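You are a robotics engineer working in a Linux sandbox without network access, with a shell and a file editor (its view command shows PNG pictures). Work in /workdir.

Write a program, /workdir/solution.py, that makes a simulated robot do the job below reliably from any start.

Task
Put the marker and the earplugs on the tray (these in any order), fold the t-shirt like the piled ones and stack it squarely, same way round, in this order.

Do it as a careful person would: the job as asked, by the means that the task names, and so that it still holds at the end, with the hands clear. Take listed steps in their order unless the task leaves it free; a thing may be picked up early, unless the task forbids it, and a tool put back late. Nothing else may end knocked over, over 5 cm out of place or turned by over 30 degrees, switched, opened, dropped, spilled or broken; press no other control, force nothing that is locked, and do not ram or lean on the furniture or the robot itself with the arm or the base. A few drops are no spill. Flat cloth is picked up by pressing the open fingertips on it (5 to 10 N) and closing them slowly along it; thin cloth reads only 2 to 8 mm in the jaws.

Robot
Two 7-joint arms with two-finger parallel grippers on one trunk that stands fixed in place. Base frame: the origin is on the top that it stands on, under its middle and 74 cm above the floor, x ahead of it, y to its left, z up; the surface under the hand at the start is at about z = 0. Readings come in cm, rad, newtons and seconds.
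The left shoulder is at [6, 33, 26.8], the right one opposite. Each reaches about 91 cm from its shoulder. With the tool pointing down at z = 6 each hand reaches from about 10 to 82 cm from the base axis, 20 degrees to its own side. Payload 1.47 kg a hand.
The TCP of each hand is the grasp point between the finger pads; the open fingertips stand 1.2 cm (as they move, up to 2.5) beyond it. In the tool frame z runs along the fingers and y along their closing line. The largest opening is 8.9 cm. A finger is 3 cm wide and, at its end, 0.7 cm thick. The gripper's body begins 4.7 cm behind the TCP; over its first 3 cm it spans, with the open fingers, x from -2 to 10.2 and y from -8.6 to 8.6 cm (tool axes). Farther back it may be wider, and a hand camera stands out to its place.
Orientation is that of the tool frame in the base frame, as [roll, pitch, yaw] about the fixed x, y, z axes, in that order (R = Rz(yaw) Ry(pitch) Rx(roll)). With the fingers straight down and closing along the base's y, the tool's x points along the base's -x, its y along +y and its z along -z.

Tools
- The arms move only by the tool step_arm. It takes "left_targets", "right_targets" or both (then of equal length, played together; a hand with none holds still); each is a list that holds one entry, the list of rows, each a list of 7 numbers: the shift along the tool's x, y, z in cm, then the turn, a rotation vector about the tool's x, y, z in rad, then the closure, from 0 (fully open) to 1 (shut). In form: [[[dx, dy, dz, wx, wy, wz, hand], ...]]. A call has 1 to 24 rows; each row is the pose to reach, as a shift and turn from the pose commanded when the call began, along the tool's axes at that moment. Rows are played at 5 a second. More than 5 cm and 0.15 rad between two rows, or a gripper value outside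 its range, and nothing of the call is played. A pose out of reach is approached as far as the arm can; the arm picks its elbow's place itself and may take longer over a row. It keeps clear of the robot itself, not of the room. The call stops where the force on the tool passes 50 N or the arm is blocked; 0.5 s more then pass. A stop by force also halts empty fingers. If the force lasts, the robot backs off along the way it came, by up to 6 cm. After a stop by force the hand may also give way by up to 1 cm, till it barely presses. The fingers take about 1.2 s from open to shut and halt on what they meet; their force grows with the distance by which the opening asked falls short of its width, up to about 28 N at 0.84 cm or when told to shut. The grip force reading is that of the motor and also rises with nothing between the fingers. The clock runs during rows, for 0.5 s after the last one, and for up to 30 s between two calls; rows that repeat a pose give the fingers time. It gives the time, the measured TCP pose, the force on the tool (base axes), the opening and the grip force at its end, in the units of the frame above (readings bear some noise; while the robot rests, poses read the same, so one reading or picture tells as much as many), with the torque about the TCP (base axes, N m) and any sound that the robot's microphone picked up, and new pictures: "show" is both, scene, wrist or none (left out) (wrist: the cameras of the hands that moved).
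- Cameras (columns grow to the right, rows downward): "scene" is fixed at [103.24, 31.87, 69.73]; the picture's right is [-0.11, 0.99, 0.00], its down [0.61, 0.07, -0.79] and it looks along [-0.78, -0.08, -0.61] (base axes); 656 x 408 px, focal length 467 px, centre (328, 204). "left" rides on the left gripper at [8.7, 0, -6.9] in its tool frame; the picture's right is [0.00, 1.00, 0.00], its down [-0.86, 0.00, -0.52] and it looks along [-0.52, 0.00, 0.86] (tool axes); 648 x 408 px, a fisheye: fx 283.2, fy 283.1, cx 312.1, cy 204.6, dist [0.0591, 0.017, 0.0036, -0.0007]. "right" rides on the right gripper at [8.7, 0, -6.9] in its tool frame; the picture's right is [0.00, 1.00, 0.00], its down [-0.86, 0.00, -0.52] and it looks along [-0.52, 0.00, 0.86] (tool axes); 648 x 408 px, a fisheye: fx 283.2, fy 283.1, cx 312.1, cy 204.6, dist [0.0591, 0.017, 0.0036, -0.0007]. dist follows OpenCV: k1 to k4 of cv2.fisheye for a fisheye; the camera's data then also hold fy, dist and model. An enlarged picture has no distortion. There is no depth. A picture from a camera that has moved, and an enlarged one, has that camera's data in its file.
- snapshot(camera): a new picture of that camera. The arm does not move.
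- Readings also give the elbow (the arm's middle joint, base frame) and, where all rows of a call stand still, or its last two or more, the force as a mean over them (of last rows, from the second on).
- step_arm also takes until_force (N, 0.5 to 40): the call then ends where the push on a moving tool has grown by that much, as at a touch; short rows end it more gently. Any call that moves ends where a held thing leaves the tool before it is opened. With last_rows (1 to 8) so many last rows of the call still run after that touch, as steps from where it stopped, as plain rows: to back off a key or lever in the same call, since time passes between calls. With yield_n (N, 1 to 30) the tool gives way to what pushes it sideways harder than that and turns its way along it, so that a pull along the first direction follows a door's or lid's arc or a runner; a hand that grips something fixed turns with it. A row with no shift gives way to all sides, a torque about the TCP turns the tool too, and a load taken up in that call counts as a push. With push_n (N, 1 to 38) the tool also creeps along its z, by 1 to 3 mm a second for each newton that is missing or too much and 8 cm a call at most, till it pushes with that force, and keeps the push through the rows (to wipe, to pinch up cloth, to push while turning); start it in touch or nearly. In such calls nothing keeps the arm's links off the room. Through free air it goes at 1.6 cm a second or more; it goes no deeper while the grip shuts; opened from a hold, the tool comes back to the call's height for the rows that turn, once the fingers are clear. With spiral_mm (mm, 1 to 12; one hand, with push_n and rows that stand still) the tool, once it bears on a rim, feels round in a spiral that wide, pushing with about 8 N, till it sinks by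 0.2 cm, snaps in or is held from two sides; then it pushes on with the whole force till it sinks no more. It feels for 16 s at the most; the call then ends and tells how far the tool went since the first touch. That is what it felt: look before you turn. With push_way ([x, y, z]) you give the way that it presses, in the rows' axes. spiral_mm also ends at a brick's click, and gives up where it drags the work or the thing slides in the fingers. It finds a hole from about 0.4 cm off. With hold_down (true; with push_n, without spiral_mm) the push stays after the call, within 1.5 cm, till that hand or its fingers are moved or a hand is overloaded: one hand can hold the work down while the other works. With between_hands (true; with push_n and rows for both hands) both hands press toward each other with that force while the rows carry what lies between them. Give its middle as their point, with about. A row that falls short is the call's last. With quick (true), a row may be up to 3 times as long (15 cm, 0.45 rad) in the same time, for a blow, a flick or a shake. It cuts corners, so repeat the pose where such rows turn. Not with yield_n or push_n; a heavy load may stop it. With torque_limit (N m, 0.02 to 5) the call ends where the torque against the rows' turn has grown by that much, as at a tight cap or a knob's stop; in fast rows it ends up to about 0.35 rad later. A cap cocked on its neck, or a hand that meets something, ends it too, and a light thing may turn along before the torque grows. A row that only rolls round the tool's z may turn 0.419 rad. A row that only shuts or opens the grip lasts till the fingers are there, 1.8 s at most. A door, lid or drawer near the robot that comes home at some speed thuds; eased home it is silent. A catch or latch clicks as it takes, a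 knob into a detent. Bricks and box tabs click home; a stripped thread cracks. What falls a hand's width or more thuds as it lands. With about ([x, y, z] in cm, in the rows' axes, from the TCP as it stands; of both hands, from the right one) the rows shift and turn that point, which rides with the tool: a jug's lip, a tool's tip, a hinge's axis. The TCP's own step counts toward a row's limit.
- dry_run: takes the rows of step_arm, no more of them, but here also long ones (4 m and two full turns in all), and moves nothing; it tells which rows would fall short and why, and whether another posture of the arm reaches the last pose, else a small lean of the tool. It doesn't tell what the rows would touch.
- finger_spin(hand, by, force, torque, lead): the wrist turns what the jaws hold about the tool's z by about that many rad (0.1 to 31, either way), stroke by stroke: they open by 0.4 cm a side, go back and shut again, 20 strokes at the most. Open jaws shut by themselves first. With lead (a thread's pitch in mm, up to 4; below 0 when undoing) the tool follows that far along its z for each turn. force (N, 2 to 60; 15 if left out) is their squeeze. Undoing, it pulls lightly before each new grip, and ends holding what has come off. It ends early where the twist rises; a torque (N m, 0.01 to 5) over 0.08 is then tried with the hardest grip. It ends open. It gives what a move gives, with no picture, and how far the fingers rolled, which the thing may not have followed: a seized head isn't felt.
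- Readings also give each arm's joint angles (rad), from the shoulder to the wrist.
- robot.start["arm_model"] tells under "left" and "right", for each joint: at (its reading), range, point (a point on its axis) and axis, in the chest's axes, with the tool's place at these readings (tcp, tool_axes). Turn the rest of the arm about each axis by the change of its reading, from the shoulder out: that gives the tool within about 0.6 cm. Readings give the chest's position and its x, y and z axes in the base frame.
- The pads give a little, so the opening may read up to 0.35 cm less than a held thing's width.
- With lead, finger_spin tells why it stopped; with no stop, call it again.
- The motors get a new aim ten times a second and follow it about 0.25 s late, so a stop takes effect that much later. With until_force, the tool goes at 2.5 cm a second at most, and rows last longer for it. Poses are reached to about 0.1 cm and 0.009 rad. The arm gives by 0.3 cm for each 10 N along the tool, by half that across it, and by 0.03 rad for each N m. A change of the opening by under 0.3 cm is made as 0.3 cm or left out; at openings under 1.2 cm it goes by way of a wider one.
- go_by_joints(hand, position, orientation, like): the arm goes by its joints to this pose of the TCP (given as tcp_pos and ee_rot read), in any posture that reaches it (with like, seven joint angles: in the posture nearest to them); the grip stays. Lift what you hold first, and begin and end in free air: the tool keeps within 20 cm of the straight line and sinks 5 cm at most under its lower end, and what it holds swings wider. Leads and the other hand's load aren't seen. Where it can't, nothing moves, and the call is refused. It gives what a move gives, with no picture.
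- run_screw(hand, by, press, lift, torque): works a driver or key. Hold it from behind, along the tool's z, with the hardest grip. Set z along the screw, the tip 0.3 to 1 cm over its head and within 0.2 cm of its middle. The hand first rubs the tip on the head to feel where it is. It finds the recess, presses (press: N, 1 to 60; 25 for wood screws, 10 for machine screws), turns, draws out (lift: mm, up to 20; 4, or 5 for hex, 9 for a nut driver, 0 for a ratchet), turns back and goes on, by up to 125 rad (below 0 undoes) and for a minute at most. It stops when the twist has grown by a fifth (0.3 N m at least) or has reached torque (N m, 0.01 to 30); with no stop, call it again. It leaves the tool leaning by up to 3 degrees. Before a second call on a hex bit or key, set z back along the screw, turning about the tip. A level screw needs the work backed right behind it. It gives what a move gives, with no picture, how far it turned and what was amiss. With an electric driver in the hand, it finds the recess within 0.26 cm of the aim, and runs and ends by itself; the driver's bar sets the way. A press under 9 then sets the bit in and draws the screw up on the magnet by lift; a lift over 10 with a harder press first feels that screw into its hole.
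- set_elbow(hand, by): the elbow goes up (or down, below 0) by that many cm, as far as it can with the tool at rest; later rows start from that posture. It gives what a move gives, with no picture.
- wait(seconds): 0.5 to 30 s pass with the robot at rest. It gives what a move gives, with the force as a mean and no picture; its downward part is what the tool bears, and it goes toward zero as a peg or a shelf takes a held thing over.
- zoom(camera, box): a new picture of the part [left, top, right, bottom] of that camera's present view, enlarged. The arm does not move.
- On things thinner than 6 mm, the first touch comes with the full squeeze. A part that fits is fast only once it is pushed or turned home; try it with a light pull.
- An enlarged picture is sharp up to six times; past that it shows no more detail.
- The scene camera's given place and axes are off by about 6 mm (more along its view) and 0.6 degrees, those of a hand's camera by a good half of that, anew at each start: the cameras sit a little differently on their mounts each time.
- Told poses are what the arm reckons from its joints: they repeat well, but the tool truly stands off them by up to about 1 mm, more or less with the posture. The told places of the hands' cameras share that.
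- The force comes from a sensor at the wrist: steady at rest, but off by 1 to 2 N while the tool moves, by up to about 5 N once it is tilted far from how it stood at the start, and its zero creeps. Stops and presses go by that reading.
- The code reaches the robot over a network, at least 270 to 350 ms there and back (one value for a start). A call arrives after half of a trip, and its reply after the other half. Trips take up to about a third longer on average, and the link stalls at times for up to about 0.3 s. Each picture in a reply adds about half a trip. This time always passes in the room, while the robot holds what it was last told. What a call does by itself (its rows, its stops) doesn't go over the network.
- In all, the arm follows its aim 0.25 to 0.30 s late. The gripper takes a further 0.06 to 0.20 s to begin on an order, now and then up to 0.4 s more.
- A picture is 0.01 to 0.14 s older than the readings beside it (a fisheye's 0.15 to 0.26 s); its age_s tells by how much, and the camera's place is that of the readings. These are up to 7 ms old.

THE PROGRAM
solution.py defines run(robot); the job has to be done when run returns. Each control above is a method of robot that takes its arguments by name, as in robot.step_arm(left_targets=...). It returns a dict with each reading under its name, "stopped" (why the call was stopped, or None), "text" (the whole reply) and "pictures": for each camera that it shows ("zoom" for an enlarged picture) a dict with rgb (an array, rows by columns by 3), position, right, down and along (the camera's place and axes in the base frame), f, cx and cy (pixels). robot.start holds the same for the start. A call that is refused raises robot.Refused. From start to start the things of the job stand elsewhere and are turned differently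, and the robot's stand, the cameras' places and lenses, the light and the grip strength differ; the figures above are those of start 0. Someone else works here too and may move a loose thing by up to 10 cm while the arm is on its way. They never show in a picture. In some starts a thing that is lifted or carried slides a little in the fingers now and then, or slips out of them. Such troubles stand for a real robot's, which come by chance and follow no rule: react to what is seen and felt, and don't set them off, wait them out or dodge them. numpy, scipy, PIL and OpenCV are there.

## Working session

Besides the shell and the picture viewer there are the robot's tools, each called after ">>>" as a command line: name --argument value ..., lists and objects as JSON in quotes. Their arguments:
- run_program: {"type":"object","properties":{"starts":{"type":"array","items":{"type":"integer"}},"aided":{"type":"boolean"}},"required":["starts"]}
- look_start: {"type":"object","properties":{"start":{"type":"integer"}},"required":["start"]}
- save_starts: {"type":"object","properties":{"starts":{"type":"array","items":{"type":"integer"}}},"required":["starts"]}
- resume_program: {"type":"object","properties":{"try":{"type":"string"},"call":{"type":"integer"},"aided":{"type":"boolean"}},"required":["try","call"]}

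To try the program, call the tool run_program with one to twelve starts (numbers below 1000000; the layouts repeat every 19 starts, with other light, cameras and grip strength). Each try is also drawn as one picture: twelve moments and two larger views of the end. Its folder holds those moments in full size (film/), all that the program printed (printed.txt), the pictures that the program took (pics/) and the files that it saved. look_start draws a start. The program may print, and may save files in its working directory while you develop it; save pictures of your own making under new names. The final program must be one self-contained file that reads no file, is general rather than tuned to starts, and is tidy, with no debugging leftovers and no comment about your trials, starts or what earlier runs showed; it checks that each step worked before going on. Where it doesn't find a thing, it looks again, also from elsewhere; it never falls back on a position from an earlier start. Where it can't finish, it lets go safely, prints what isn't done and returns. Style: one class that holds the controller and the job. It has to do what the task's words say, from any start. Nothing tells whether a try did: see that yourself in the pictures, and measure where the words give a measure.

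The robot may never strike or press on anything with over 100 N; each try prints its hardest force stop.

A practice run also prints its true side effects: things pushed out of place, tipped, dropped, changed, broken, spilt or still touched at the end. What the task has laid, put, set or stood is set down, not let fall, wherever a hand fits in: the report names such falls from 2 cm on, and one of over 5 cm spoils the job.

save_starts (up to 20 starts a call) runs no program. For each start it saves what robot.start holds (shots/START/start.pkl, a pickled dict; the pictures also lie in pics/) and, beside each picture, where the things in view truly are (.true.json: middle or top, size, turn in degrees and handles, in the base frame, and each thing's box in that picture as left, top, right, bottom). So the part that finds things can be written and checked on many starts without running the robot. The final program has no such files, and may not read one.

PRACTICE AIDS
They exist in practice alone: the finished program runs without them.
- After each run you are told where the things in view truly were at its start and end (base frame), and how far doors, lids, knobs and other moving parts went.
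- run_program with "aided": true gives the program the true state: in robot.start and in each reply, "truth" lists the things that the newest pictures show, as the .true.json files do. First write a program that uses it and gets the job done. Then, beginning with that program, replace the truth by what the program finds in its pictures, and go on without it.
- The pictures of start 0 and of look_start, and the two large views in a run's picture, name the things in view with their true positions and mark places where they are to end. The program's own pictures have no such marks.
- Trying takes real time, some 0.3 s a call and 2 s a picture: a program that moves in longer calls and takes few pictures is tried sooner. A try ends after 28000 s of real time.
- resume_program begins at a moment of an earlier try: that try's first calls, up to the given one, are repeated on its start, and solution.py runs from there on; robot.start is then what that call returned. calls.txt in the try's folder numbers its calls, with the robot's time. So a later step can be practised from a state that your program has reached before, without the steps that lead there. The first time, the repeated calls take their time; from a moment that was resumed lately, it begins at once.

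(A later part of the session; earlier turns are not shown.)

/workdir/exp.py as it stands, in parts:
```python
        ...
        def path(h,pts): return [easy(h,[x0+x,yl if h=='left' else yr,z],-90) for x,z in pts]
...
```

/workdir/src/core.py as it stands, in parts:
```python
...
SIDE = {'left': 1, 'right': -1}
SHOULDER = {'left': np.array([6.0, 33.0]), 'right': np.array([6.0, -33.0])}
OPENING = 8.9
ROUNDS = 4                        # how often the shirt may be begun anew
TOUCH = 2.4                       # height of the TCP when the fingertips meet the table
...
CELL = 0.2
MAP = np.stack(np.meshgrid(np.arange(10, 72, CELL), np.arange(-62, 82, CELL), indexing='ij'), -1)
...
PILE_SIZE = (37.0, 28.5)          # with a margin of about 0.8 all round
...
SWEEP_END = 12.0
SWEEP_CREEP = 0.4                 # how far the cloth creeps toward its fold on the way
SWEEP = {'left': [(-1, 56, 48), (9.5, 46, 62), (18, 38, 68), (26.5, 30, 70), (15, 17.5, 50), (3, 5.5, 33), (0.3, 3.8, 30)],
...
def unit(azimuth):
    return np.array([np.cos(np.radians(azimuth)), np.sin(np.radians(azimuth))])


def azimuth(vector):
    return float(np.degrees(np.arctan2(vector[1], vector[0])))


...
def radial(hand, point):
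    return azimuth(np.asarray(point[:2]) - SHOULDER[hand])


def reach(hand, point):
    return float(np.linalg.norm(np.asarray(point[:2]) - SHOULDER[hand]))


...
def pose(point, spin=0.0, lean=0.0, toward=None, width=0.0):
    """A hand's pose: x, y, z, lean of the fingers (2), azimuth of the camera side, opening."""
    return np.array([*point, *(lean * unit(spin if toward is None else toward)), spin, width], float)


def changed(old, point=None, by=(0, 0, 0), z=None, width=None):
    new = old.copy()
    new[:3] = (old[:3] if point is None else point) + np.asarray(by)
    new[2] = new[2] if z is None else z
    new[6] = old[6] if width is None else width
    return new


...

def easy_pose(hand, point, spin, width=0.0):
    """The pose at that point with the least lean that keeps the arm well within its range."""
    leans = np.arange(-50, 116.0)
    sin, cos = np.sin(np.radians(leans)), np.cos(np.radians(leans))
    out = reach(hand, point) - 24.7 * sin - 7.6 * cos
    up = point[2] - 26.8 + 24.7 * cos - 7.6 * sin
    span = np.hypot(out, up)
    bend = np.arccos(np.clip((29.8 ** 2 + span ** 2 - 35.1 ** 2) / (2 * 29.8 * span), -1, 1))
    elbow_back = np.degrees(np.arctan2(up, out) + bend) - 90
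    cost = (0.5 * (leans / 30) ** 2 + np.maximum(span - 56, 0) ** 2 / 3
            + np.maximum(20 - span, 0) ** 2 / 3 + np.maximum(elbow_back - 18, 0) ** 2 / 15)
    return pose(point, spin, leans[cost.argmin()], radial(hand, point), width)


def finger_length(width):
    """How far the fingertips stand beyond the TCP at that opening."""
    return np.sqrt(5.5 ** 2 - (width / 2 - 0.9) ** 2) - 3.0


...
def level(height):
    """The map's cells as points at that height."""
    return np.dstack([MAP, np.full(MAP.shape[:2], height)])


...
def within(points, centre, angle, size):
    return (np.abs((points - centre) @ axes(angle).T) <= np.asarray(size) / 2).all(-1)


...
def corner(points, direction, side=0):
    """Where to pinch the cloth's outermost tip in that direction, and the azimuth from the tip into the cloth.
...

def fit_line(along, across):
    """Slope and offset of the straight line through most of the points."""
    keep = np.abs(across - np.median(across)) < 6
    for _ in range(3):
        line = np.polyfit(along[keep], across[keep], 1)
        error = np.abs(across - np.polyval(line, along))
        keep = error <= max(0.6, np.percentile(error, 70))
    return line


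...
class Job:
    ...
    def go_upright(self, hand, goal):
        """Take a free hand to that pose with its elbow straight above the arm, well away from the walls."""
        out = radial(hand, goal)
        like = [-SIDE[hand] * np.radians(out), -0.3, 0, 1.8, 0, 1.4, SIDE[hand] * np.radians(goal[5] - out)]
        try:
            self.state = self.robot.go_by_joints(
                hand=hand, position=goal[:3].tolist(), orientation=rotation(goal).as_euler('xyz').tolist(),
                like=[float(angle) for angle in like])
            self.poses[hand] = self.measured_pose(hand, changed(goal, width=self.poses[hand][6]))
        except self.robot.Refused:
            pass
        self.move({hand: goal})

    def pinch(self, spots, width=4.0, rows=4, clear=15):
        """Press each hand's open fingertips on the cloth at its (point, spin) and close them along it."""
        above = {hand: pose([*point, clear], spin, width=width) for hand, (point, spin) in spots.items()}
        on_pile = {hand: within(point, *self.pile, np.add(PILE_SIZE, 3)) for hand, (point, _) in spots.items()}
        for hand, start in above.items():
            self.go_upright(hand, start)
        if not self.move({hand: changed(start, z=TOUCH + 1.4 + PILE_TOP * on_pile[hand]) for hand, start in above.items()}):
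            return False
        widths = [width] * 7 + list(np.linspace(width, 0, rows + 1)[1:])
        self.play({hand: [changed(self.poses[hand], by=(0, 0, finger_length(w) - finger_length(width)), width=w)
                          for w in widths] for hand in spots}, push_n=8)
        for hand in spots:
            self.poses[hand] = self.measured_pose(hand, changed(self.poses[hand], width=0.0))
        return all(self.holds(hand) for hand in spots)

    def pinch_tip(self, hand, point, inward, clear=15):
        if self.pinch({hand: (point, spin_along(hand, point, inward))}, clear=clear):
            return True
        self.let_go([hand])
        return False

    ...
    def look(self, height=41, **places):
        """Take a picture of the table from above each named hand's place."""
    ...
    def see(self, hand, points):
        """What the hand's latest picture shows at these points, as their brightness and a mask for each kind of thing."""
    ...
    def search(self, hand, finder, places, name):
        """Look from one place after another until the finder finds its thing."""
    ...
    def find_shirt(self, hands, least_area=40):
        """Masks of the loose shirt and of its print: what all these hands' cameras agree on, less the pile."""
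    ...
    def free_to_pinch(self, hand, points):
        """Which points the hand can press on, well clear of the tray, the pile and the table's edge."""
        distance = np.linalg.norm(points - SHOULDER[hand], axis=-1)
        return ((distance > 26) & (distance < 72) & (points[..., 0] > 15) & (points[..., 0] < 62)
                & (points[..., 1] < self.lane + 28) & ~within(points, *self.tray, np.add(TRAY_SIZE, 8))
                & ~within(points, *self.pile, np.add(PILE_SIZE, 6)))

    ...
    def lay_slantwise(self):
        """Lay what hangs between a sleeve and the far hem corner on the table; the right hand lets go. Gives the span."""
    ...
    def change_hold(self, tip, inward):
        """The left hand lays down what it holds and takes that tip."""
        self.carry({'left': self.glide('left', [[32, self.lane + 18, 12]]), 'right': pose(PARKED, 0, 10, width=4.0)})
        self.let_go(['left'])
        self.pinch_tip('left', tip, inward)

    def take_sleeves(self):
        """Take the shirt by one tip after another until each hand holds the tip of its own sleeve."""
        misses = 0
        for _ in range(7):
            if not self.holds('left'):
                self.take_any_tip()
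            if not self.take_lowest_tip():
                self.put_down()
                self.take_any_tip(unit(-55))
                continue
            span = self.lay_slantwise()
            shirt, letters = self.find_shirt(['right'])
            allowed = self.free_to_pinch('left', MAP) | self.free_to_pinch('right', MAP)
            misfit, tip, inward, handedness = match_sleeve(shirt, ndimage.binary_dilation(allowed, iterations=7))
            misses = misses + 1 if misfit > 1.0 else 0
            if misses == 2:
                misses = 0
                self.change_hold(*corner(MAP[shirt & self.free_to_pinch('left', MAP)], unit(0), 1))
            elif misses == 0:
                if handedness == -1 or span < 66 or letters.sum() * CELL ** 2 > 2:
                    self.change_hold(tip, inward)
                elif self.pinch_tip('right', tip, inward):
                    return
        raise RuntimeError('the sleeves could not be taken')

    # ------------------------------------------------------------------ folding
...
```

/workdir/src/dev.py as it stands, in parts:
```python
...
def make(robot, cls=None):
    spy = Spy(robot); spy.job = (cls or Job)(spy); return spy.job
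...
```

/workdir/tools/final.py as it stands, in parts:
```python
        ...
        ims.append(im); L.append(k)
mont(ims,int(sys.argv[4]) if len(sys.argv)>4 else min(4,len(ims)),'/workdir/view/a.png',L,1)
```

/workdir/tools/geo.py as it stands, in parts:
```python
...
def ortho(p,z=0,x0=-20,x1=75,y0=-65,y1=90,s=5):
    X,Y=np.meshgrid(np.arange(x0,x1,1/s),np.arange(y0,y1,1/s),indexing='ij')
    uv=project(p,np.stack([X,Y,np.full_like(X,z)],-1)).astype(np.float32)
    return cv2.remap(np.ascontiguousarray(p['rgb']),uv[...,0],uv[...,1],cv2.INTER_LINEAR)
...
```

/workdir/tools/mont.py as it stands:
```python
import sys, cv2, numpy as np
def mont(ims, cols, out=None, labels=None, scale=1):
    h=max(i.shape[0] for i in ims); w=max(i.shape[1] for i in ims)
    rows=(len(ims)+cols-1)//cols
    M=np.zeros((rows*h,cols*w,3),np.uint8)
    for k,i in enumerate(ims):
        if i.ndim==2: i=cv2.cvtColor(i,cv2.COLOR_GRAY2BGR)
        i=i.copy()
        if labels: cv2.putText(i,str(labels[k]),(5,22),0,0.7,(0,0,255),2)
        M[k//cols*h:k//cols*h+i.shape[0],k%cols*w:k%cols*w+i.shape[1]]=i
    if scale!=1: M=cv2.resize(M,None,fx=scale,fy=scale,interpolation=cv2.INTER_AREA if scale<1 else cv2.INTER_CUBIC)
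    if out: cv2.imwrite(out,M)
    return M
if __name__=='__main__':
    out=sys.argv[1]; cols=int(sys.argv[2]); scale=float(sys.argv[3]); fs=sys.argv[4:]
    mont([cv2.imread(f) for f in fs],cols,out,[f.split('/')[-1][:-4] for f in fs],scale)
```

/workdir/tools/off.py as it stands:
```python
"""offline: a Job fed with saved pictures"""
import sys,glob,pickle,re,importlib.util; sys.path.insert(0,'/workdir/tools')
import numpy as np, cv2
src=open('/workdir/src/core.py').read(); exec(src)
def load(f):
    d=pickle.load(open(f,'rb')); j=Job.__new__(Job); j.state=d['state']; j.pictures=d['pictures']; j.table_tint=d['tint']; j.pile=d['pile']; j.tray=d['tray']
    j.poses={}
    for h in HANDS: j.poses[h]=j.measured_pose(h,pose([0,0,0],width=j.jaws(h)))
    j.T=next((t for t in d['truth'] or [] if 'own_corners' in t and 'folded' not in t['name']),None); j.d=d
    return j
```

```bash
cd /workdir && head -12 runs/018_start46/printed.txt; grep -c blocked runs/018_start46/log.txt
```

```text
--- (21.1, 8.9) -117.4 36 [40.9, 30.0, 41.0] [0.3, -0.55, -0.13, 2.07, -0.1, 1.44, 0.18] [-4.2, 36.9, 54.5] 
stage [25.1, 2.5, 22.0] [0.98, -0.37, 0.03, 2.43, 0.02, 1.07, -1.05] [2.7, 37.5, 56.0] 
above [21.0, 8.9, 18.9] [0.98, -0.63, 0.03, 2.72, 0.02, 1.05, -1.06] [-1.5, 43.8, 53.5] 
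lower [21.1, 8.9, 15.5] [0.98, -0.57, 0.04, 2.78, 0.03, 0.93, -1.06] [-0.5, 42.3, 54.3] 
out [25.2, 2.5, 25.0] [0.96, -0.39, 0.04, 2.36, 0.02, 1.16, -1.05] [2.3, 38.0, 55.9] 
--- (21.1, 8.9) -58 36 [41.0, 30.0, 41.0] [0.28, -0.55, -0.13, 2.06, -0.09, 1.45, 0.17] [-4.1, 36.6, 54.6] 
stage [25.1, 2.6, 22.0] [1.03, -0.36, -0.02, 2.43, -0.01, 1.08, 0.01] [3.2, 37.8, 56.0] 
above [21.1, 8.9, 19.0] [1.02, -0.63, -0.01, 2.71, -0.01, 1.05, 0.01] [-0.7, 44.1, 53.6] 
lower [21.2, 8.9, 15.5] [1.02, -0.56, -0.0, 2.78, -0.01, 0.93, 0.01] [0.1, 42.6, 54.4] 
out [25.1, 2.5, 25.1] [1.0, -0.39, 0.01, 2.36, -0.0, 1.17, 0.0] [2.6, 38.2, 55.9] 
--- (28, 16) -100 36 [41.0, 30.0, 41.0] [0.3, -0.54, -0.14, 2.06, -0.1, 1.45, 0.18] [-4.0, 36.9, 54.6] 
stage [34.5, 11.0, 22.0] [0.86, -0.37, -0.19, 2.43, -0.08, 1.08, -1.02] [3.0, 38.0, 56.0] 
0
```

```bash
cd /workdir && python3 - <<'EOF'
s=open('src/core.py').read()
def rep(a,b):
    global s
    assert s.count(a)==1,(s.count(a),a)
    s=s.replace(a,b)
a=s.index("def easy_pose("); b=s.index("def finger_length(")
s=s[:a]+'''def arm_shape(hand, point, lean):
    """For an upright arm whose fingers lean outward: the distance from shoulder to wrist, and the upper arm's tilt back."""
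    sin, cos = np.sin(np.radians(lean)), np.cos(np.radians(lean))
    out = reach(hand, point) - 24.7 * sin - 7.6 * cos
    up = point[2] - 26.8 + 24.7 * cos - 7.6 * sin
    span = np.hypot(out, up)
    bend = np.arccos(np.clip((UPPER_ARM ** 2 + span ** 2 - FOREARM ** 2) / (2 * UPPER_ARM * span), -1, 1))
    return span, np.degrees(np.arctan2(up, out) + bend) - 90


def easy_pose(hand, point, spin, width=0.0):
    """The pose at that point with the least lean that keeps the arm well within its range."""
    leans = np.arange(-50, 116.0)
    span, back = arm_shape(hand, point, leans)
    cost = (0.5 * (leans / 30) ** 2 + np.maximum(span - 56, 0) ** 2 / 3
            + np.maximum(20 - span, 0) ** 2 / 3 + np.maximum(back - 18, 0) ** 2 / 15)
    return pose(point, spin, leans[cost.argmin()], radial(hand, point), width)


def upright_joints(hand, goal):
    """Near enough, the joint angles of that pose with the elbow straight above the arm."""
    out = radial(hand, goal)
    lean = goal[3:5] @ unit(out)
    span, back = arm_shape(hand, goal, lean)
    shoulder = -back - 10
    elbow = np.degrees(np.arccos(np.clip((span ** 2 - UPPER_ARM ** 2 - FOREARM ** 2) / (2 * UPPER_ARM * FOREARM), -1, 1))) + 23
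    return np.radians([-SIDE[hand] * out, shoulder, 0, elbow, 0, 180 - lean - shoulder - elbow, SIDE[hand] * (goal[5] - out)])


'''+s[b:]
rep("OPENING = 8.9\n","UPPER_ARM, FOREARM = 29.8, 35.1\nOPENING = 8.9\n")
rep("""        out = radial(hand, goal)
        like = [-SIDE[hand] * np.radians(out), -0.3, 0, 1.8, 0, 1.4, SIDE[hand] * np.radians(goal[5] - out)]
        try:""","""        try:""")
rep("like=[float(angle) for angle in like])","like=upright_joints(hand, goal).tolist())")
rep("""        for hand, start in above.items():
            self.go_upright(hand, start)
""","""        for hand in reversed(above):
            self.go_upright(hand, above[hand])
""")
rep("SWEEP_CREEP = 0.4 ","SWEEP_CREEP = 0.7 ")
open('src/core.py','w').write(s)
EOF
cat > src/var.py <<'EOF'

def run(robot):
    j = make(robot); j.pile = (np.array([37.4, -29.1]), 8.); j.tray = (np.array([42.6, 55.7]), 0.)
    def say(n, h='left'): print(n, np.round(j.state[h + '_tcp_pos'], 1).tolist(), np.round(j.state[h + '_joint angles'], 2).tolist(), np.round(j.state[h + '_elbow'], 1).tolist(), (j.state['stopped'] or '')[:60])
    home = pose([41, 30, 41], 0, 10, width=4.0)
    for p, spin in (((21.1, 8.9), -117.4), ((21.1, 8.3), -120), ((28, 16), -100), ((33, 33), 80), ((33, 33), -80), ((17, 6), -130), ((26, -22), 0), ((56, 13), 13), ((38, 25), 59), ((45, 33), -90)):
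        j.go_upright('left', home)
        j.go_upright('left', pose([*p, 19], spin, width=4.0)); say(f'{p} {spin}')
    j.go_upright('left', home)
    for p, spin in (((34, 15), 90), ((54, -6), 126), ((42, -10), 90)):
        j.go_upright('right', pose([*p, 21], spin, width=4.0)); say(f'{p} {spin}', 'right')
    for y in (14.2, 17):
        j.look(43, left=(41, 40), right=(36, 6))
        j.go_upright('right', pose([55, y, 17], 0, width=4.0)); say('side', 'right')
        j.go_upright('left', pose([28, y, 17], 0, width=4.0)); say('side')
EOF
cat src/core.py src/dev.py src/var.py > solution.py
```

```text
(no output)
```

>>> resume_program --try "017_start46" --call 28

```text
start 46: the program ran to its end; ended at 168 s after 58 calls; force stops 0; side effects: none; picture: runs/019_start46/film.png
truly, at the start (base frame, cm): marker middle [46.9, 2.0, 0.8], turned 143.0 degrees; tray middle [42.6, 56.2, 1.4], turned -2.0 degrees; earplugs middle [52.9, 24.1, 1.0], turned 34.0 degrees; blue t-shirt middle [28.9, 18.5, 4.1], its own corners (two of the hem, then the upper outer ends) [[19.4, 17.2, 0.9], [29.7, 20.7, 0.1], [20.3, 7.8, 0.8], [21.3, 24.9, 0.1]], the middle of its top edge [39.5, 15.0, 0.4], 12% lying open; washing basket middle [13.6, 58.7, 4.5], turned 167.0 degrees
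truly, at the end (base frame, cm): marker middle [43.1, 57.5, 1.2], turned 178.0 degrees; tray middle [42.6, 55.7, 1.4], turned -2.0 degrees; earplugs middle [42.8, 53.1, 1.4], turned -2.0 degrees; blue t-shirt middle [28.9, 18.5, 4.1], its own corners (two of the hem, then the upper outer ends) [[19.4, 17.2, 0.9], [29.7, 20.7, 0.1], [20.3, 7.8, 0.8], [21.3, 24.9, 0.1]], the middle of its top edge [39.5, 15.0, 0.4], 12% lying open
(21.1, 8.9) -117.4 [21.1, 8.9, 19.0] [1.0, -0.62, 0.01, 2.7, 0.0, 1.06, -1.05] [-1.0, 43.7, 53.7] 
(21.1, 8.3) -120 [21.2, 8.2, 19.0] [1.01, -0.6, 0.01, 2.69, 0.0, 1.05, -1.07] [-0.5, 43.2, 54.0] 
(28, 16) -100 [28.0, 16.0, 19.0] [0.66, -0.65, -0.01, 2.72, -0.0, 1.07, -1.08] [-4.7, 41.4, 53.3] 
(33, 33) 80 [33.0, 33.0, 19.0] [-0.02, -0.69, 0.02, 2.74, 0.01, 1.08, 1.38] [-8.6, 32.6, 52.8] 
(33, 33) -80 [33.0, 33.0, 19.0] [0.02, -0.68, -0.02, 2.74, -0.01, 1.09, -1.39] [-8.5, 33.4, 52.8] 
(17, 6) -130 [17.0, 6.0, 19.0] [1.17, -0.59, 0.02, 2.68, 0.01, 1.05, -1.09] [1.2, 43.9, 54.1] 
(26, -22) 0 [26.0, -22.1, 19.0] [1.21, 0.42, 0.02, 1.59, -0.01, 1.13, 1.23] [11.9, 17.3, 51.4] 
(56, 13) 13 [56.0, 13.0, 19.1] [0.39, 0.26, -0.01, 1.82, -0.0, 1.06, 0.62] [17.7, 28.2, 53.8] 
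(38, 25) 59 [38.0, 25.0, 19.0] [0.22, -0.44, 0.02, 2.58, 0.01, 1.0, 1.27] [-1.5, 34.6, 55.6] 
(45, 33) -90 [45.0, 33.0, 19.0] [0.04, -0.22, -0.04, 2.39, -0.01, 0.97, -1.57] [4.7, 33.2, 56.5] 
(34, 15) 90 [34.1, 14.8, 21.0] [1.02, 0.29, 0.02, 1.72, -0.0, 1.12, -0.53] [12.9, -21.5, 53.4] 
(54, -6) 126 [54.0, -6.0, 21.0] [0.5, 0.28, 0.01, 1.73, -0.0, 1.13, -1.68] [17.6, -26.6, 53.4] 
(42, -10) 90 [42.0, -10.0, 21.0] [0.55, -0.12, 0.02, 2.22, 0.0, 1.04, -1.0] [7.5, -32.0, 56.5] 
side [55.0, 14.2, 17.1] [0.77, 0.84, 0.0, 0.97, -0.0, 1.33, 0.77] [24.2, -15.4, 42.4] 
side [28.0, 14.2, 17.0] [0.68, -0.57, 0.02, 2.73, 0.02, 0.98, 0.69] [-3.0, 40.2, 54.2] 
side [55.0, 17.1, 17.0] [0.78, 1.0, 0.03, 0.69, -0.03, 1.45, 0.8] [25.4, -13.4, 38.1] 
side [28.0, 17.1, 17.0] [0.62, -0.65, 0.0, 2.78, 0.01, 1.02, 0.62] [-5.0, 40.8, 53.3]
```

```bash
cd /workdir && cat runs/019_start46/printed.txt; grep -E "blocked|ELBOW" runs/019_start46/log.txt
```

```text
(21.1, 8.9) -117.4 [21.1, 8.9, 19.0] [1.0, -0.62, 0.01, 2.7, 0.0, 1.06, -1.05] [-1.0, 43.7, 53.7] 
(21.1, 8.3) -120 [21.2, 8.2, 19.0] [1.01, -0.6, 0.01, 2.69, 0.0, 1.05, -1.07] [-0.5, 43.2, 54.0] 
(28, 16) -100 [28.0, 16.0, 19.0] [0.66, -0.65, -0.01, 2.72, -0.0, 1.07, -1.08] [-4.7, 41.4, 53.3] 
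(33, 33) 80 [33.0, 33.0, 19.0] [-0.02, -0.69, 0.02, 2.74, 0.01, 1.08, 1.38] [-8.6, 32.6, 52.8] 
(33, 33) -80 [33.0, 33.0, 19.0] [0.02, -0.68, -0.02, 2.74, -0.01, 1.09, -1.39] [-8.5, 33.4, 52.8] 
(17, 6) -130 [17.0, 6.0, 19.0] [1.17, -0.59, 0.02, 2.68, 0.01, 1.05, -1.09] [1.2, 43.9, 54.1] 
(26, -22) 0 [26.0, -22.1, 19.0] [1.21, 0.42, 0.02, 1.59, -0.01, 1.13, 1.23] [11.9, 17.3, 51.4] 
(56, 13) 13 [56.0, 13.0, 19.1] [0.39, 0.26, -0.01, 1.82, -0.0, 1.06, 0.62] [17.7, 28.2, 53.8] 
(38, 25) 59 [38.0, 25.0, 19.0] [0.22, -0.44, 0.02, 2.58, 0.01, 1.0, 1.27] [-1.5, 34.6, 55.6] 
(45, 33) -90 [45.0, 33.0, 19.0] [0.04, -0.22, -0.04, 2.39, -0.01, 0.97, -1.57] [4.7, 33.2, 56.5] 
(34, 15) 90 [34.1, 14.8, 21.0] [1.02, 0.29, 0.02, 1.72, -0.0, 1.12, -0.53] [12.9, -21.5, 53.4] 
(54, -6) 126 [54.0, -6.0, 21.0] [0.5, 0.28, 0.01, 1.73, -0.0, 1.13, -1.68] [17.6, -26.6, 53.4] 
(42, -10) 90 [42.0, -10.0, 21.0] [0.55, -0.12, 0.02, 2.22, 0.0, 1.04, -1.0] [7.5, -32.0, 56.5] 
side [55.0, 14.2, 17.1] [0.77, 0.84, 0.0, 0.97, -0.0, 1.33, 0.77] [24.2, -15.4, 42.4] 
side [28.0, 14.2, 17.0] [0.68, -0.57, 0.02, 2.73, 0.02, 0.98, 0.69] [-3.0, 40.2, 54.2] 
side [55.0, 17.1, 17.0] [0.78, 1.0, 0.03, 0.69, -0.03, 1.45, 0.8] [25.4, -13.4, 38.1] 
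side [28.0, 17.1, 17.0] [0.62, -0.65, 0.0, 2.78, 0.01, 1.02, 0.62] [-5.0, 40.8, 53.3] 
```

```bash
cd /workdir && python3 - <<'EOF'
s=open('src/core.py').read()
def rep(a,b):
    global s
    assert s.count(a)==1,(s.count(a),a)
    s=s.replace(a,b)
rep('''def fit_line(along''','''def sharpest_corner(cloth, unseen, allowed):
    """As `corner`, for the tip with the least cloth around it."""
    around = ndimage.gaussian_filter((cloth | unseen).astype(float), 3.5 / CELL)
    tip = MAP[cloth & allowed][around[cloth & allowed].argmin()]
    near = MAP[cloth][np.linalg.norm(MAP[cloth] - tip, axis=1) < 6]
    return corner(near, unit(azimuth(tip - near.mean(0))), 1)


def fit_line(along''')
open('src/core.py','w').write(s)
EOF
cat > tools/sharp.py <<'EOF'
import sys; sys.path.insert(0,'/workdir/tools')
from off import *
from mont import mont
import geo
ims=[];L=[]
for f in sorted(glob.glob('/workdir/runs/01[467]_start*/*lay_slantwise.look.pkl')):
    lg=open(f.rsplit('/',1)[0]+'/log.txt').read(); n=int(f.rsplit('/',1)[1][:3])
    m=re.search(r'match_sleeve \(([\d.]+)',lg[lg.index(f'#{n} '):])
    if not m or float(m.group(1))<=1.0 or 'start35' in f: continue
    sp=re.findall(r'= spread ([\d.]+)',lg[:lg.index(f'#{n} ')])[-1]
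    j=load(f); shirt,letters=j.find_shirt(['right'])
    tip,inw=sharpest_corner(shirt,~j.see('right',level(0.5))['seen']|within(MAP,*j.pile,np.add(PILE_SIZE,3)),j.free_to_pinch('left',MAP))
    s=5; x0,y0=15,j.lane-40
    im=np.ascontiguousarray(geo.ortho(j.pictures['right'],0.5,x0,70,y0,y0+75,s)[:,:,::-1]); P=lambda p:(int((p[1]-y0)*s),int((p[0]-x0)*s))
    cv2.circle(im,P(tip),5,(0,0,255),2); cv2.line(im,P(tip),P(tip+5*unit(inw)),(0,0,255),1)
    if j.T:
        for c,nm in zip(j.T['own_corners']+[j.T['neck']],('h0','h1','s0','s1','N')):
            if c[2]<8: cv2.putText(im,nm,P(c),0,0.45,(0,255,255)); cv2.circle(im,P(c),2,(0,255,255),-1)
    ims.append(im[:274,:374]); L.append(f"{f.split('/')[3][2:]} {sp} {m.group(1)}")
mont(ims,4,'/workdir/view/a.png',L,1); print(len(ims))
EOF
python3 tools/sharp.py
```

```text
28
```

View /workdir/view/a.png

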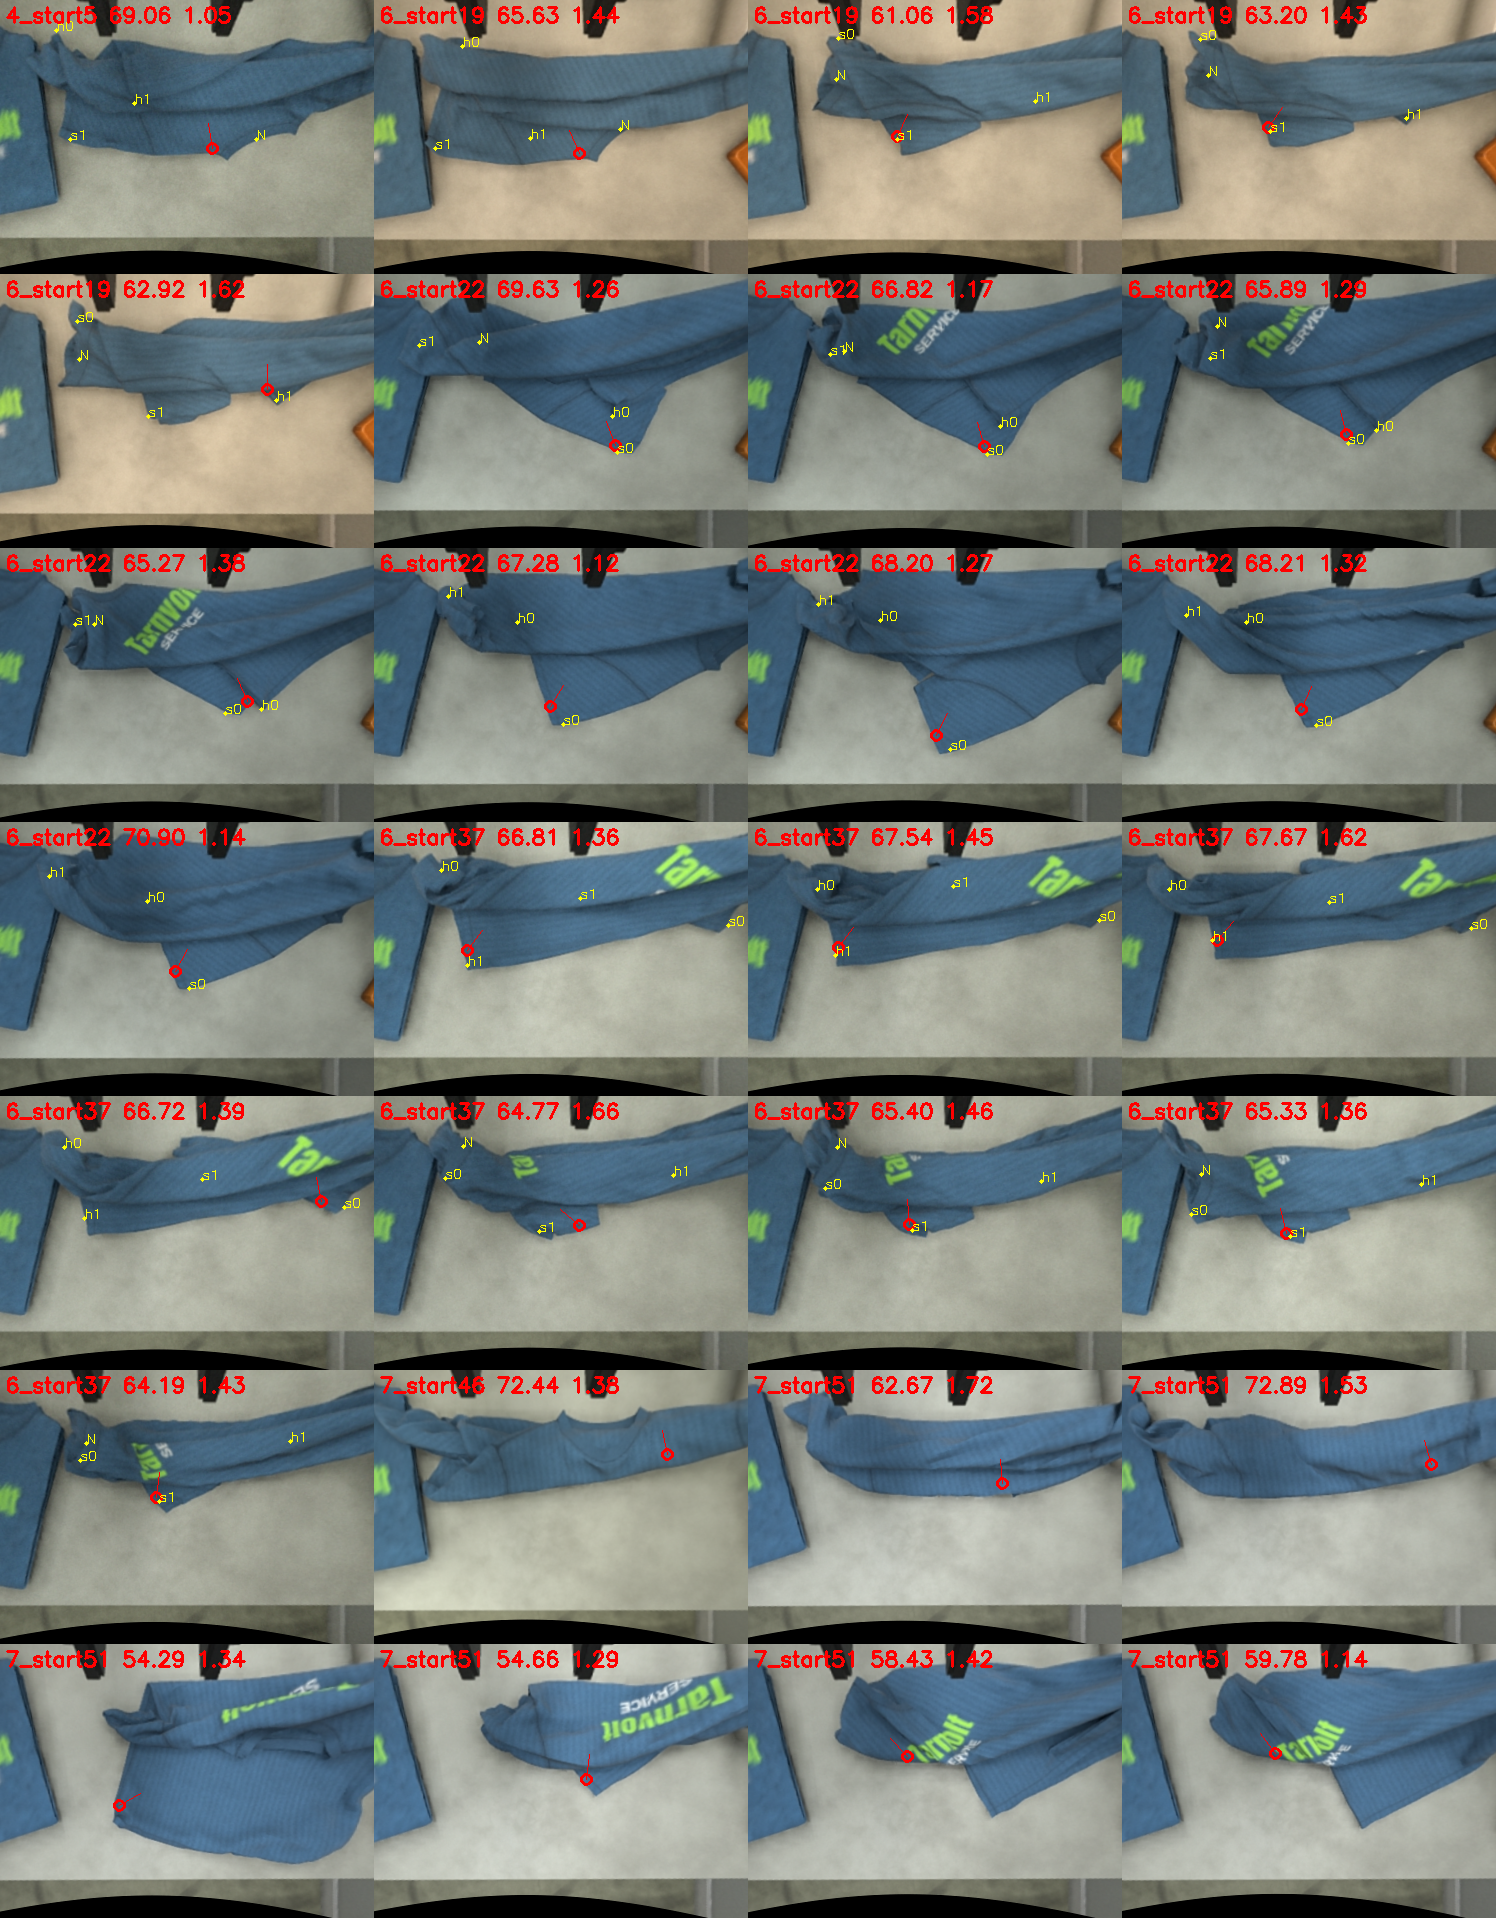

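```bash
cd /workdir && python3 - <<'EOF'
s=open('src/core.py').read()
def rep(a,b):
    global s
    assert s.count(a)==1,(s.count(a),a)
    s=s.replace(a,b)
a=s.index("def sharpest_corner("); b=s.index("def fit_line(")
s=s[:a]+'''def sharpest_corner(cloth, allowed):
    """Where to pinch the sharpest tip of the flap that lies farthest from the robot, and the azimuth into it."""
    flap = cloth & allowed
    if not flap.any():
        raise RuntimeError('no part of the shirt is within reach')
    flap &= MAP[..., 0] > MAP[flap][:, 0].max() - 8
    tip = MAP[flap][ndimage.gaussian_filter(cloth.astype(float), 3.5 / CELL)[flap].argmin()]
    near = MAP[cloth][np.linalg.norm(MAP[cloth] - tip, axis=1) < 6]
    return corner(near, unit(azimuth(tip - near.mean(0))), 1)


'''+s[b:]
a=s.index("            misses = misses + 1 if misfit"); b=s.index("        raise RuntimeError('the sleeves could not be taken')")
s=s[:a]+'''            misses = misses + 1 if misfit > 1.0 else 0
            if misses:
                # A twisted shirt unwinds when hung again; a hold that is not at a tip has to be changed.
                if misses == 3 or span < 61:
                    misses = 0
                    self.change_hold(*sharpest_corner(shirt, self.free_to_pinch('left', MAP)))
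            elif handedness == -1 or span < 66 or letters.sum() * CELL ** 2 > 2:
                self.change_hold(tip, inward)
            elif self.pinch_tip('right', tip, inward):
                return
'''+s[b:]
rep("""        misses = 0
        for _ in range(7):""","""        misses = 0
        for _ in range(11):""")
rep("ROUNDS = 4 ","ROUNDS = 3 ")
open('src/core.py','w').write(s)
EOF
sed -i "s/tip,inw=sharpest_corner(.*/tip,inw=sharpest_corner(shirt,j.free_to_pinch('left',MAP))/" tools/sharp.py; python3 tools/sharp.py
```

```text
28
```

View /workdir/view/a.png

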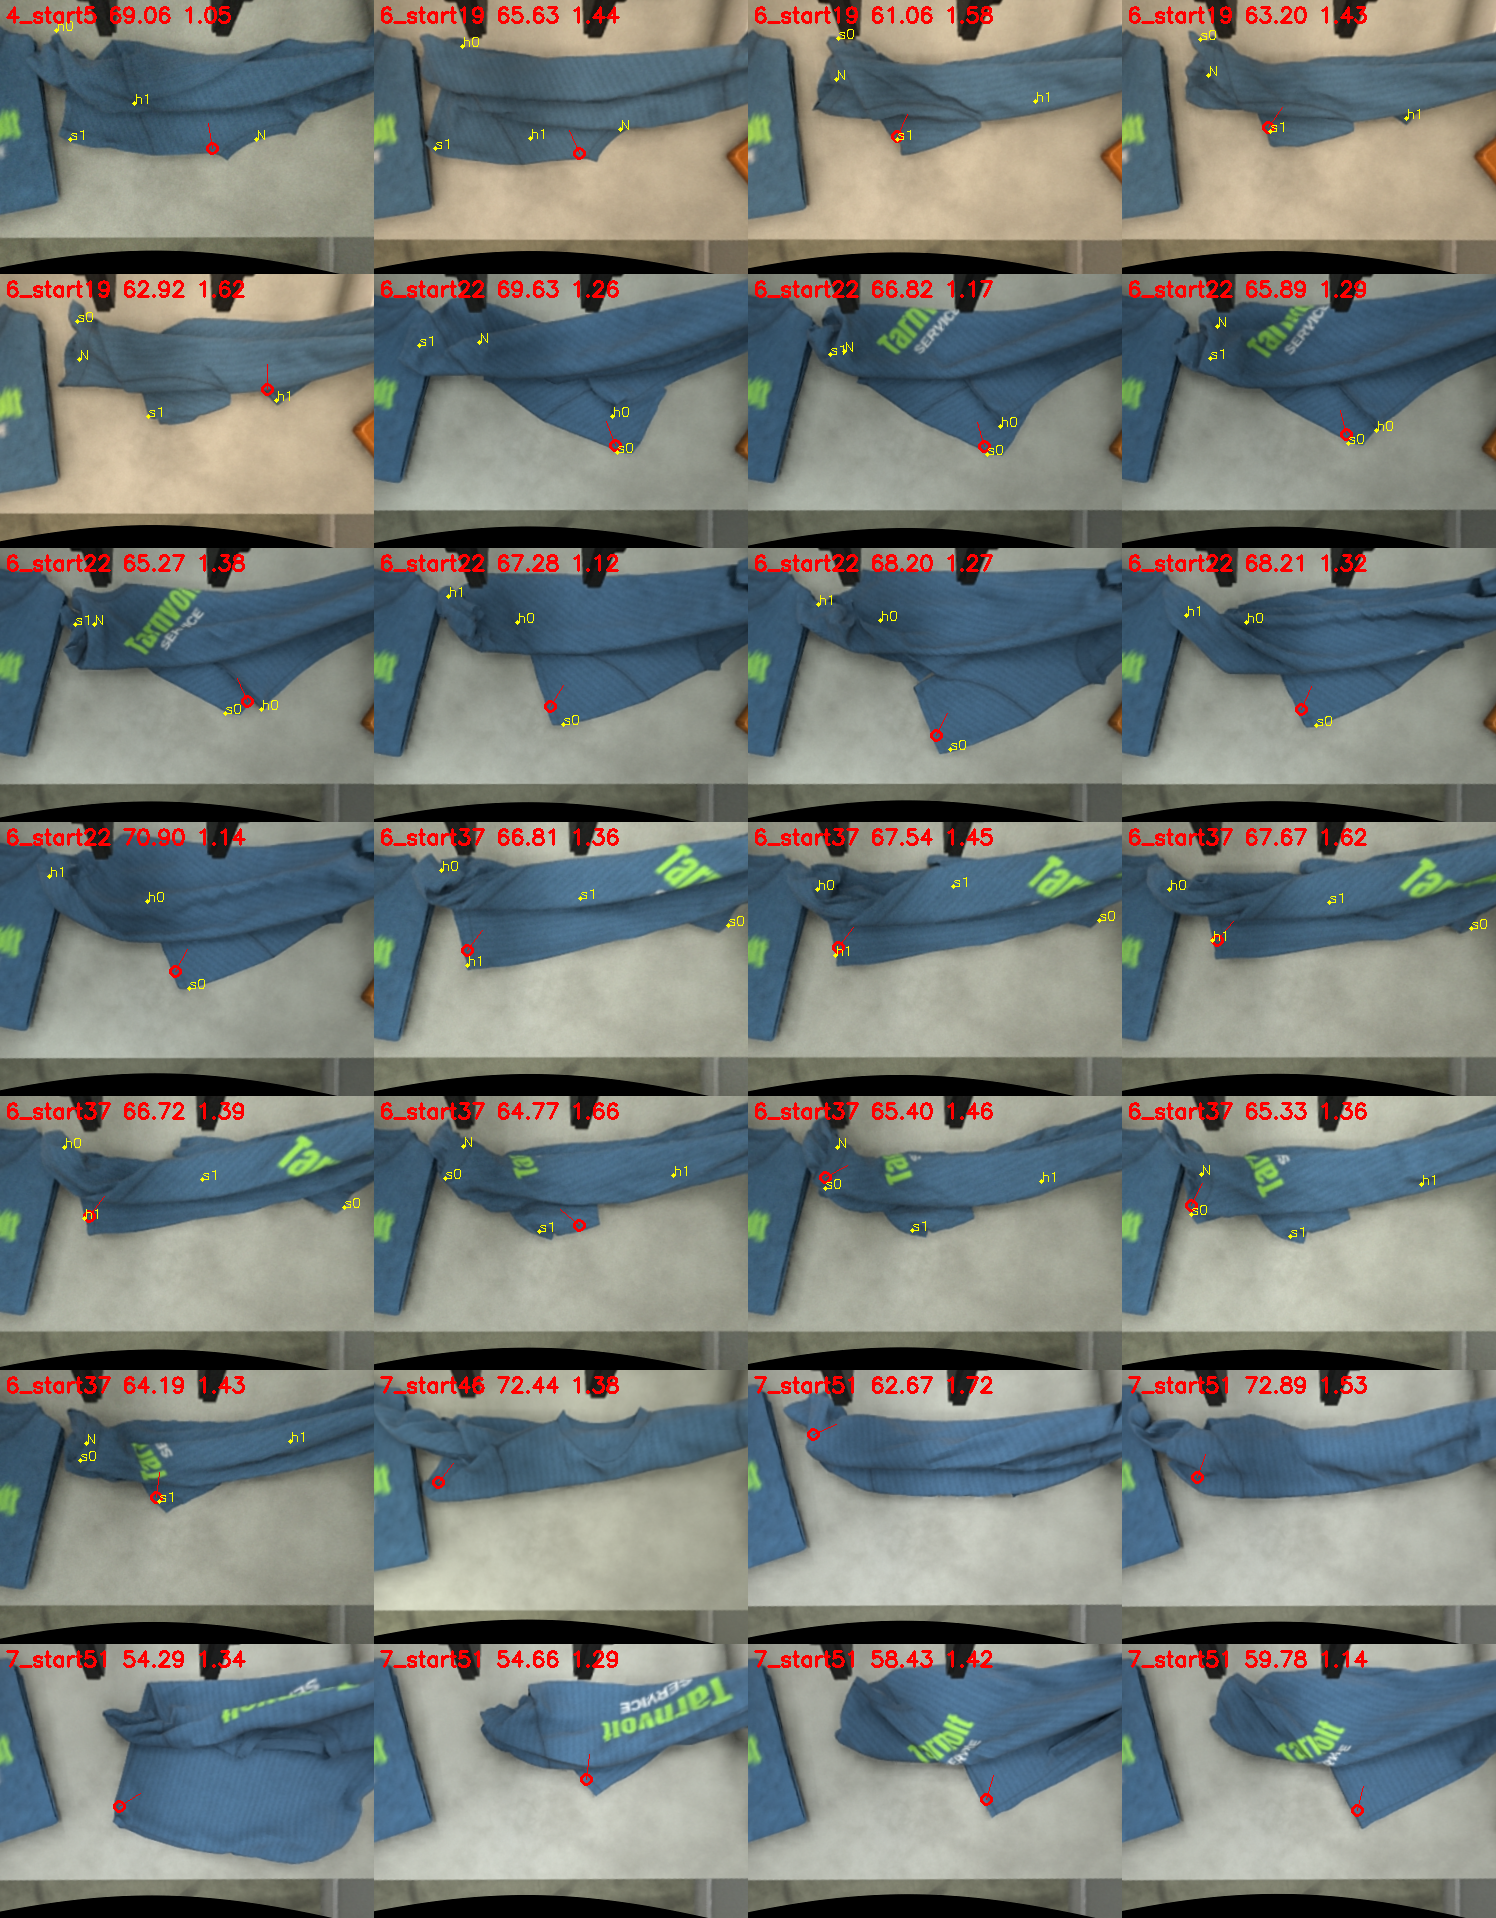

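```bash
cd /workdir && for k in 40 41 42 43 46 47 48 51 52 53 54 55; do echo -n "$k: "; awk '/take_any_tip/{exit} 1' runs/017_start$k/log.txt | grep -E "= (find_earplugs|find_marker|pick|confirm|put_on)|!!" | sed 's/ *= //; s/find_//' | tr '\n' ';' | cut -c1-520; echo; done; grep -hE "leaves|left the|slid|slip" runs/01[467]_start*/log.txt | head
```

```text
40: earplugs ([53.42, 26.18], -56.31);earplugs ([53.54, 25.69], -56.31);pick True;confirm_tray True;earplugs ([46.3, 54.6], -51.34);put_on_tray -1;marker ([48.61, 3.11], 86.82);marker ([48.69, 2.81], 86.82);pick True;confirm_tray True;marker ([49.9, 57.58], -51.34);put_on_tray 1;

41: earplugs ([48.1, 25.9], 0.00);earplugs ([48.37, 25.66], -4.76);pick True;confirm_tray True;earplugs ([52.18, 49.51], 53.13);put_on_tray -1;marker ([47.79, -3.89], -2.05);marker ([47.89, -4.75], -2.60);pick True;confirm_tray True;marker ([48.5, 52.53], 53.62);put_on_tray 1;

42: earplugs ([52.76, 28.86], -7.13);earplugs ([52.67, 28.66], -7.59);pick False;earplugs ([47.7, 27.3], 0.00);earplugs ([47.6, 27.1], 0.00);pick True;confirm_tray True;earplugs ([48.85, 47.34], -36.87);put_on_tray -1;marker ([52.77, -8.04], -35.54);marker ([52.58, -8.29], -35.54);pick True;confirm_tray True;marker ([51.65, 50.56], -38.66);put_on_tray 1;

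43: earplugs ([49.2, 29.1], -18.43);earplugs ([48.85, 29.01], -17.10);pick True;confirm_tray True;earplugs ([48.57, 64.33], 68.20);put_on_tray -1;marker ([47.69, -1.93], -4.09);marker ([47.41, -1.78], -3.81);pick True;confirm_tray True;marker ([44.68, 65.77], 67.52);put_on_tray 1;

46: earplugs ([53.47, 23.85], 33.69);earplugs ([53.15, 24.03], 33.69);pick True;confirm_tray True;earplugs ([43.1, 54.4], 0.00);put_on_tray -1;marker ([47.56, 1.41], -36.87);marker ([46.93, 2.0], -36.87);pick True;confirm_tray True;marker ([43.2, 58.3], 0.00);put_on_tray 1;

47: earplugs ([57.06, 29.48], -18.43);earplugs ([57.3, 29.6], -18.43);pick True;confirm_tray True;earplugs ([45.0, 59.7], 0.00);put_on_tray -1;marker ([47.94, 1.29], 47.29);marker ([48.12, 1.32], 47.60);pick True;confirm_tray True;marker ([45.2, 63.9], 0.00);put_on_tray 1;

48: earplugs ([49.51, 31.13], 71.56);earplugs ([49.12, 31.36], 71.57);pick True;confirm_tray True;earplugs ([46.28, 49.43], -54.46);put_on_tray -1;marker ([50.01, 1.46], 39.81);marker ([49.55, 2.06], 39.81);pick True;confirm_tray True;marker ([49.49, 51.97], -54.46);put_on_tray 1;

51: earplugs ([58.9, 25.0], -45.00);earplugs ([58.73, 24.88], -42.88);pick True;confirm_tray True;earplugs ([48.2, 59.33], -36.87);put_on_tray -1;marker ([48.46, -3.12], -30.96);marker ([48.03, -2.77], -31.61);pick True;confirm_tray True;marker ([50.75, 62.26], -39.81);put_on_tray 1;

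52: earplugs ([52.19, 30.7], 81.87);earplugs ([51.61, 31.19], 81.25);pick True;confirm_tray True;earplugs ([46.1, 56.7], 45.00);put_on_tray -1;marker ([56.65, 2.81], 32.47);marker ([56.32, 3.32], 32.47);pick True;confirm_tray True;marker ([43.82, 60.23], 40.91);put_on_tray 1;

53: earplugs ([51.97, 27.06], 7.13);earplugs ([51.79, 26.88], 9.46);pick True;confirm_tray True;earplugs ([44.85, 50.99], -15.26);put_on_tray -1;marker ([54.97, -1.39], -26.57);marker ([55.01, -1.21], -27.35);pick True;confirm_tray True;marker ([46.1, 55.46], -15.26);put_on_tray 1;

54: earplugs ([55.9, 23.0], -45.00);earplugs ([55.55, 22.98], -41.63);pick True;confirm_tray True;earplugs ([42.38, 49.47], -75.96);put_on_tray -1;marker ([53.31, 0.82], -79.38);marker ([52.72, 1.5], -78.69);pick True;confirm_tray True;marker ([46.37, 50.71], -75.96);put_on_tray 1;

55: earplugs ([56.94, 24.3], -51.34);earplugs ([56.93, 24.19], -51.34);pick True;confirm_tray True;earplugs ([41.26, 52.02], -71.57);put_on_tray -1;marker ([53.09, 5.23], 50.71);marker ([52.89, 4.97], 50.91);pick True;confirm_tray True;marker ([45.5, 53.91], -71.57);put_on_tray 1;

#130 t=351.9/3784 take_lowest_tip.carry  |L 43.1 -5.0 87.7 w0.0 F 0.0 -0.5 0.3 |R 48.0 -30.2 32.1 w3.95 F -0.7 0.7 0.0 stopped in row 3 (left hand): the held thing left the tool; the commanded pose i
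```

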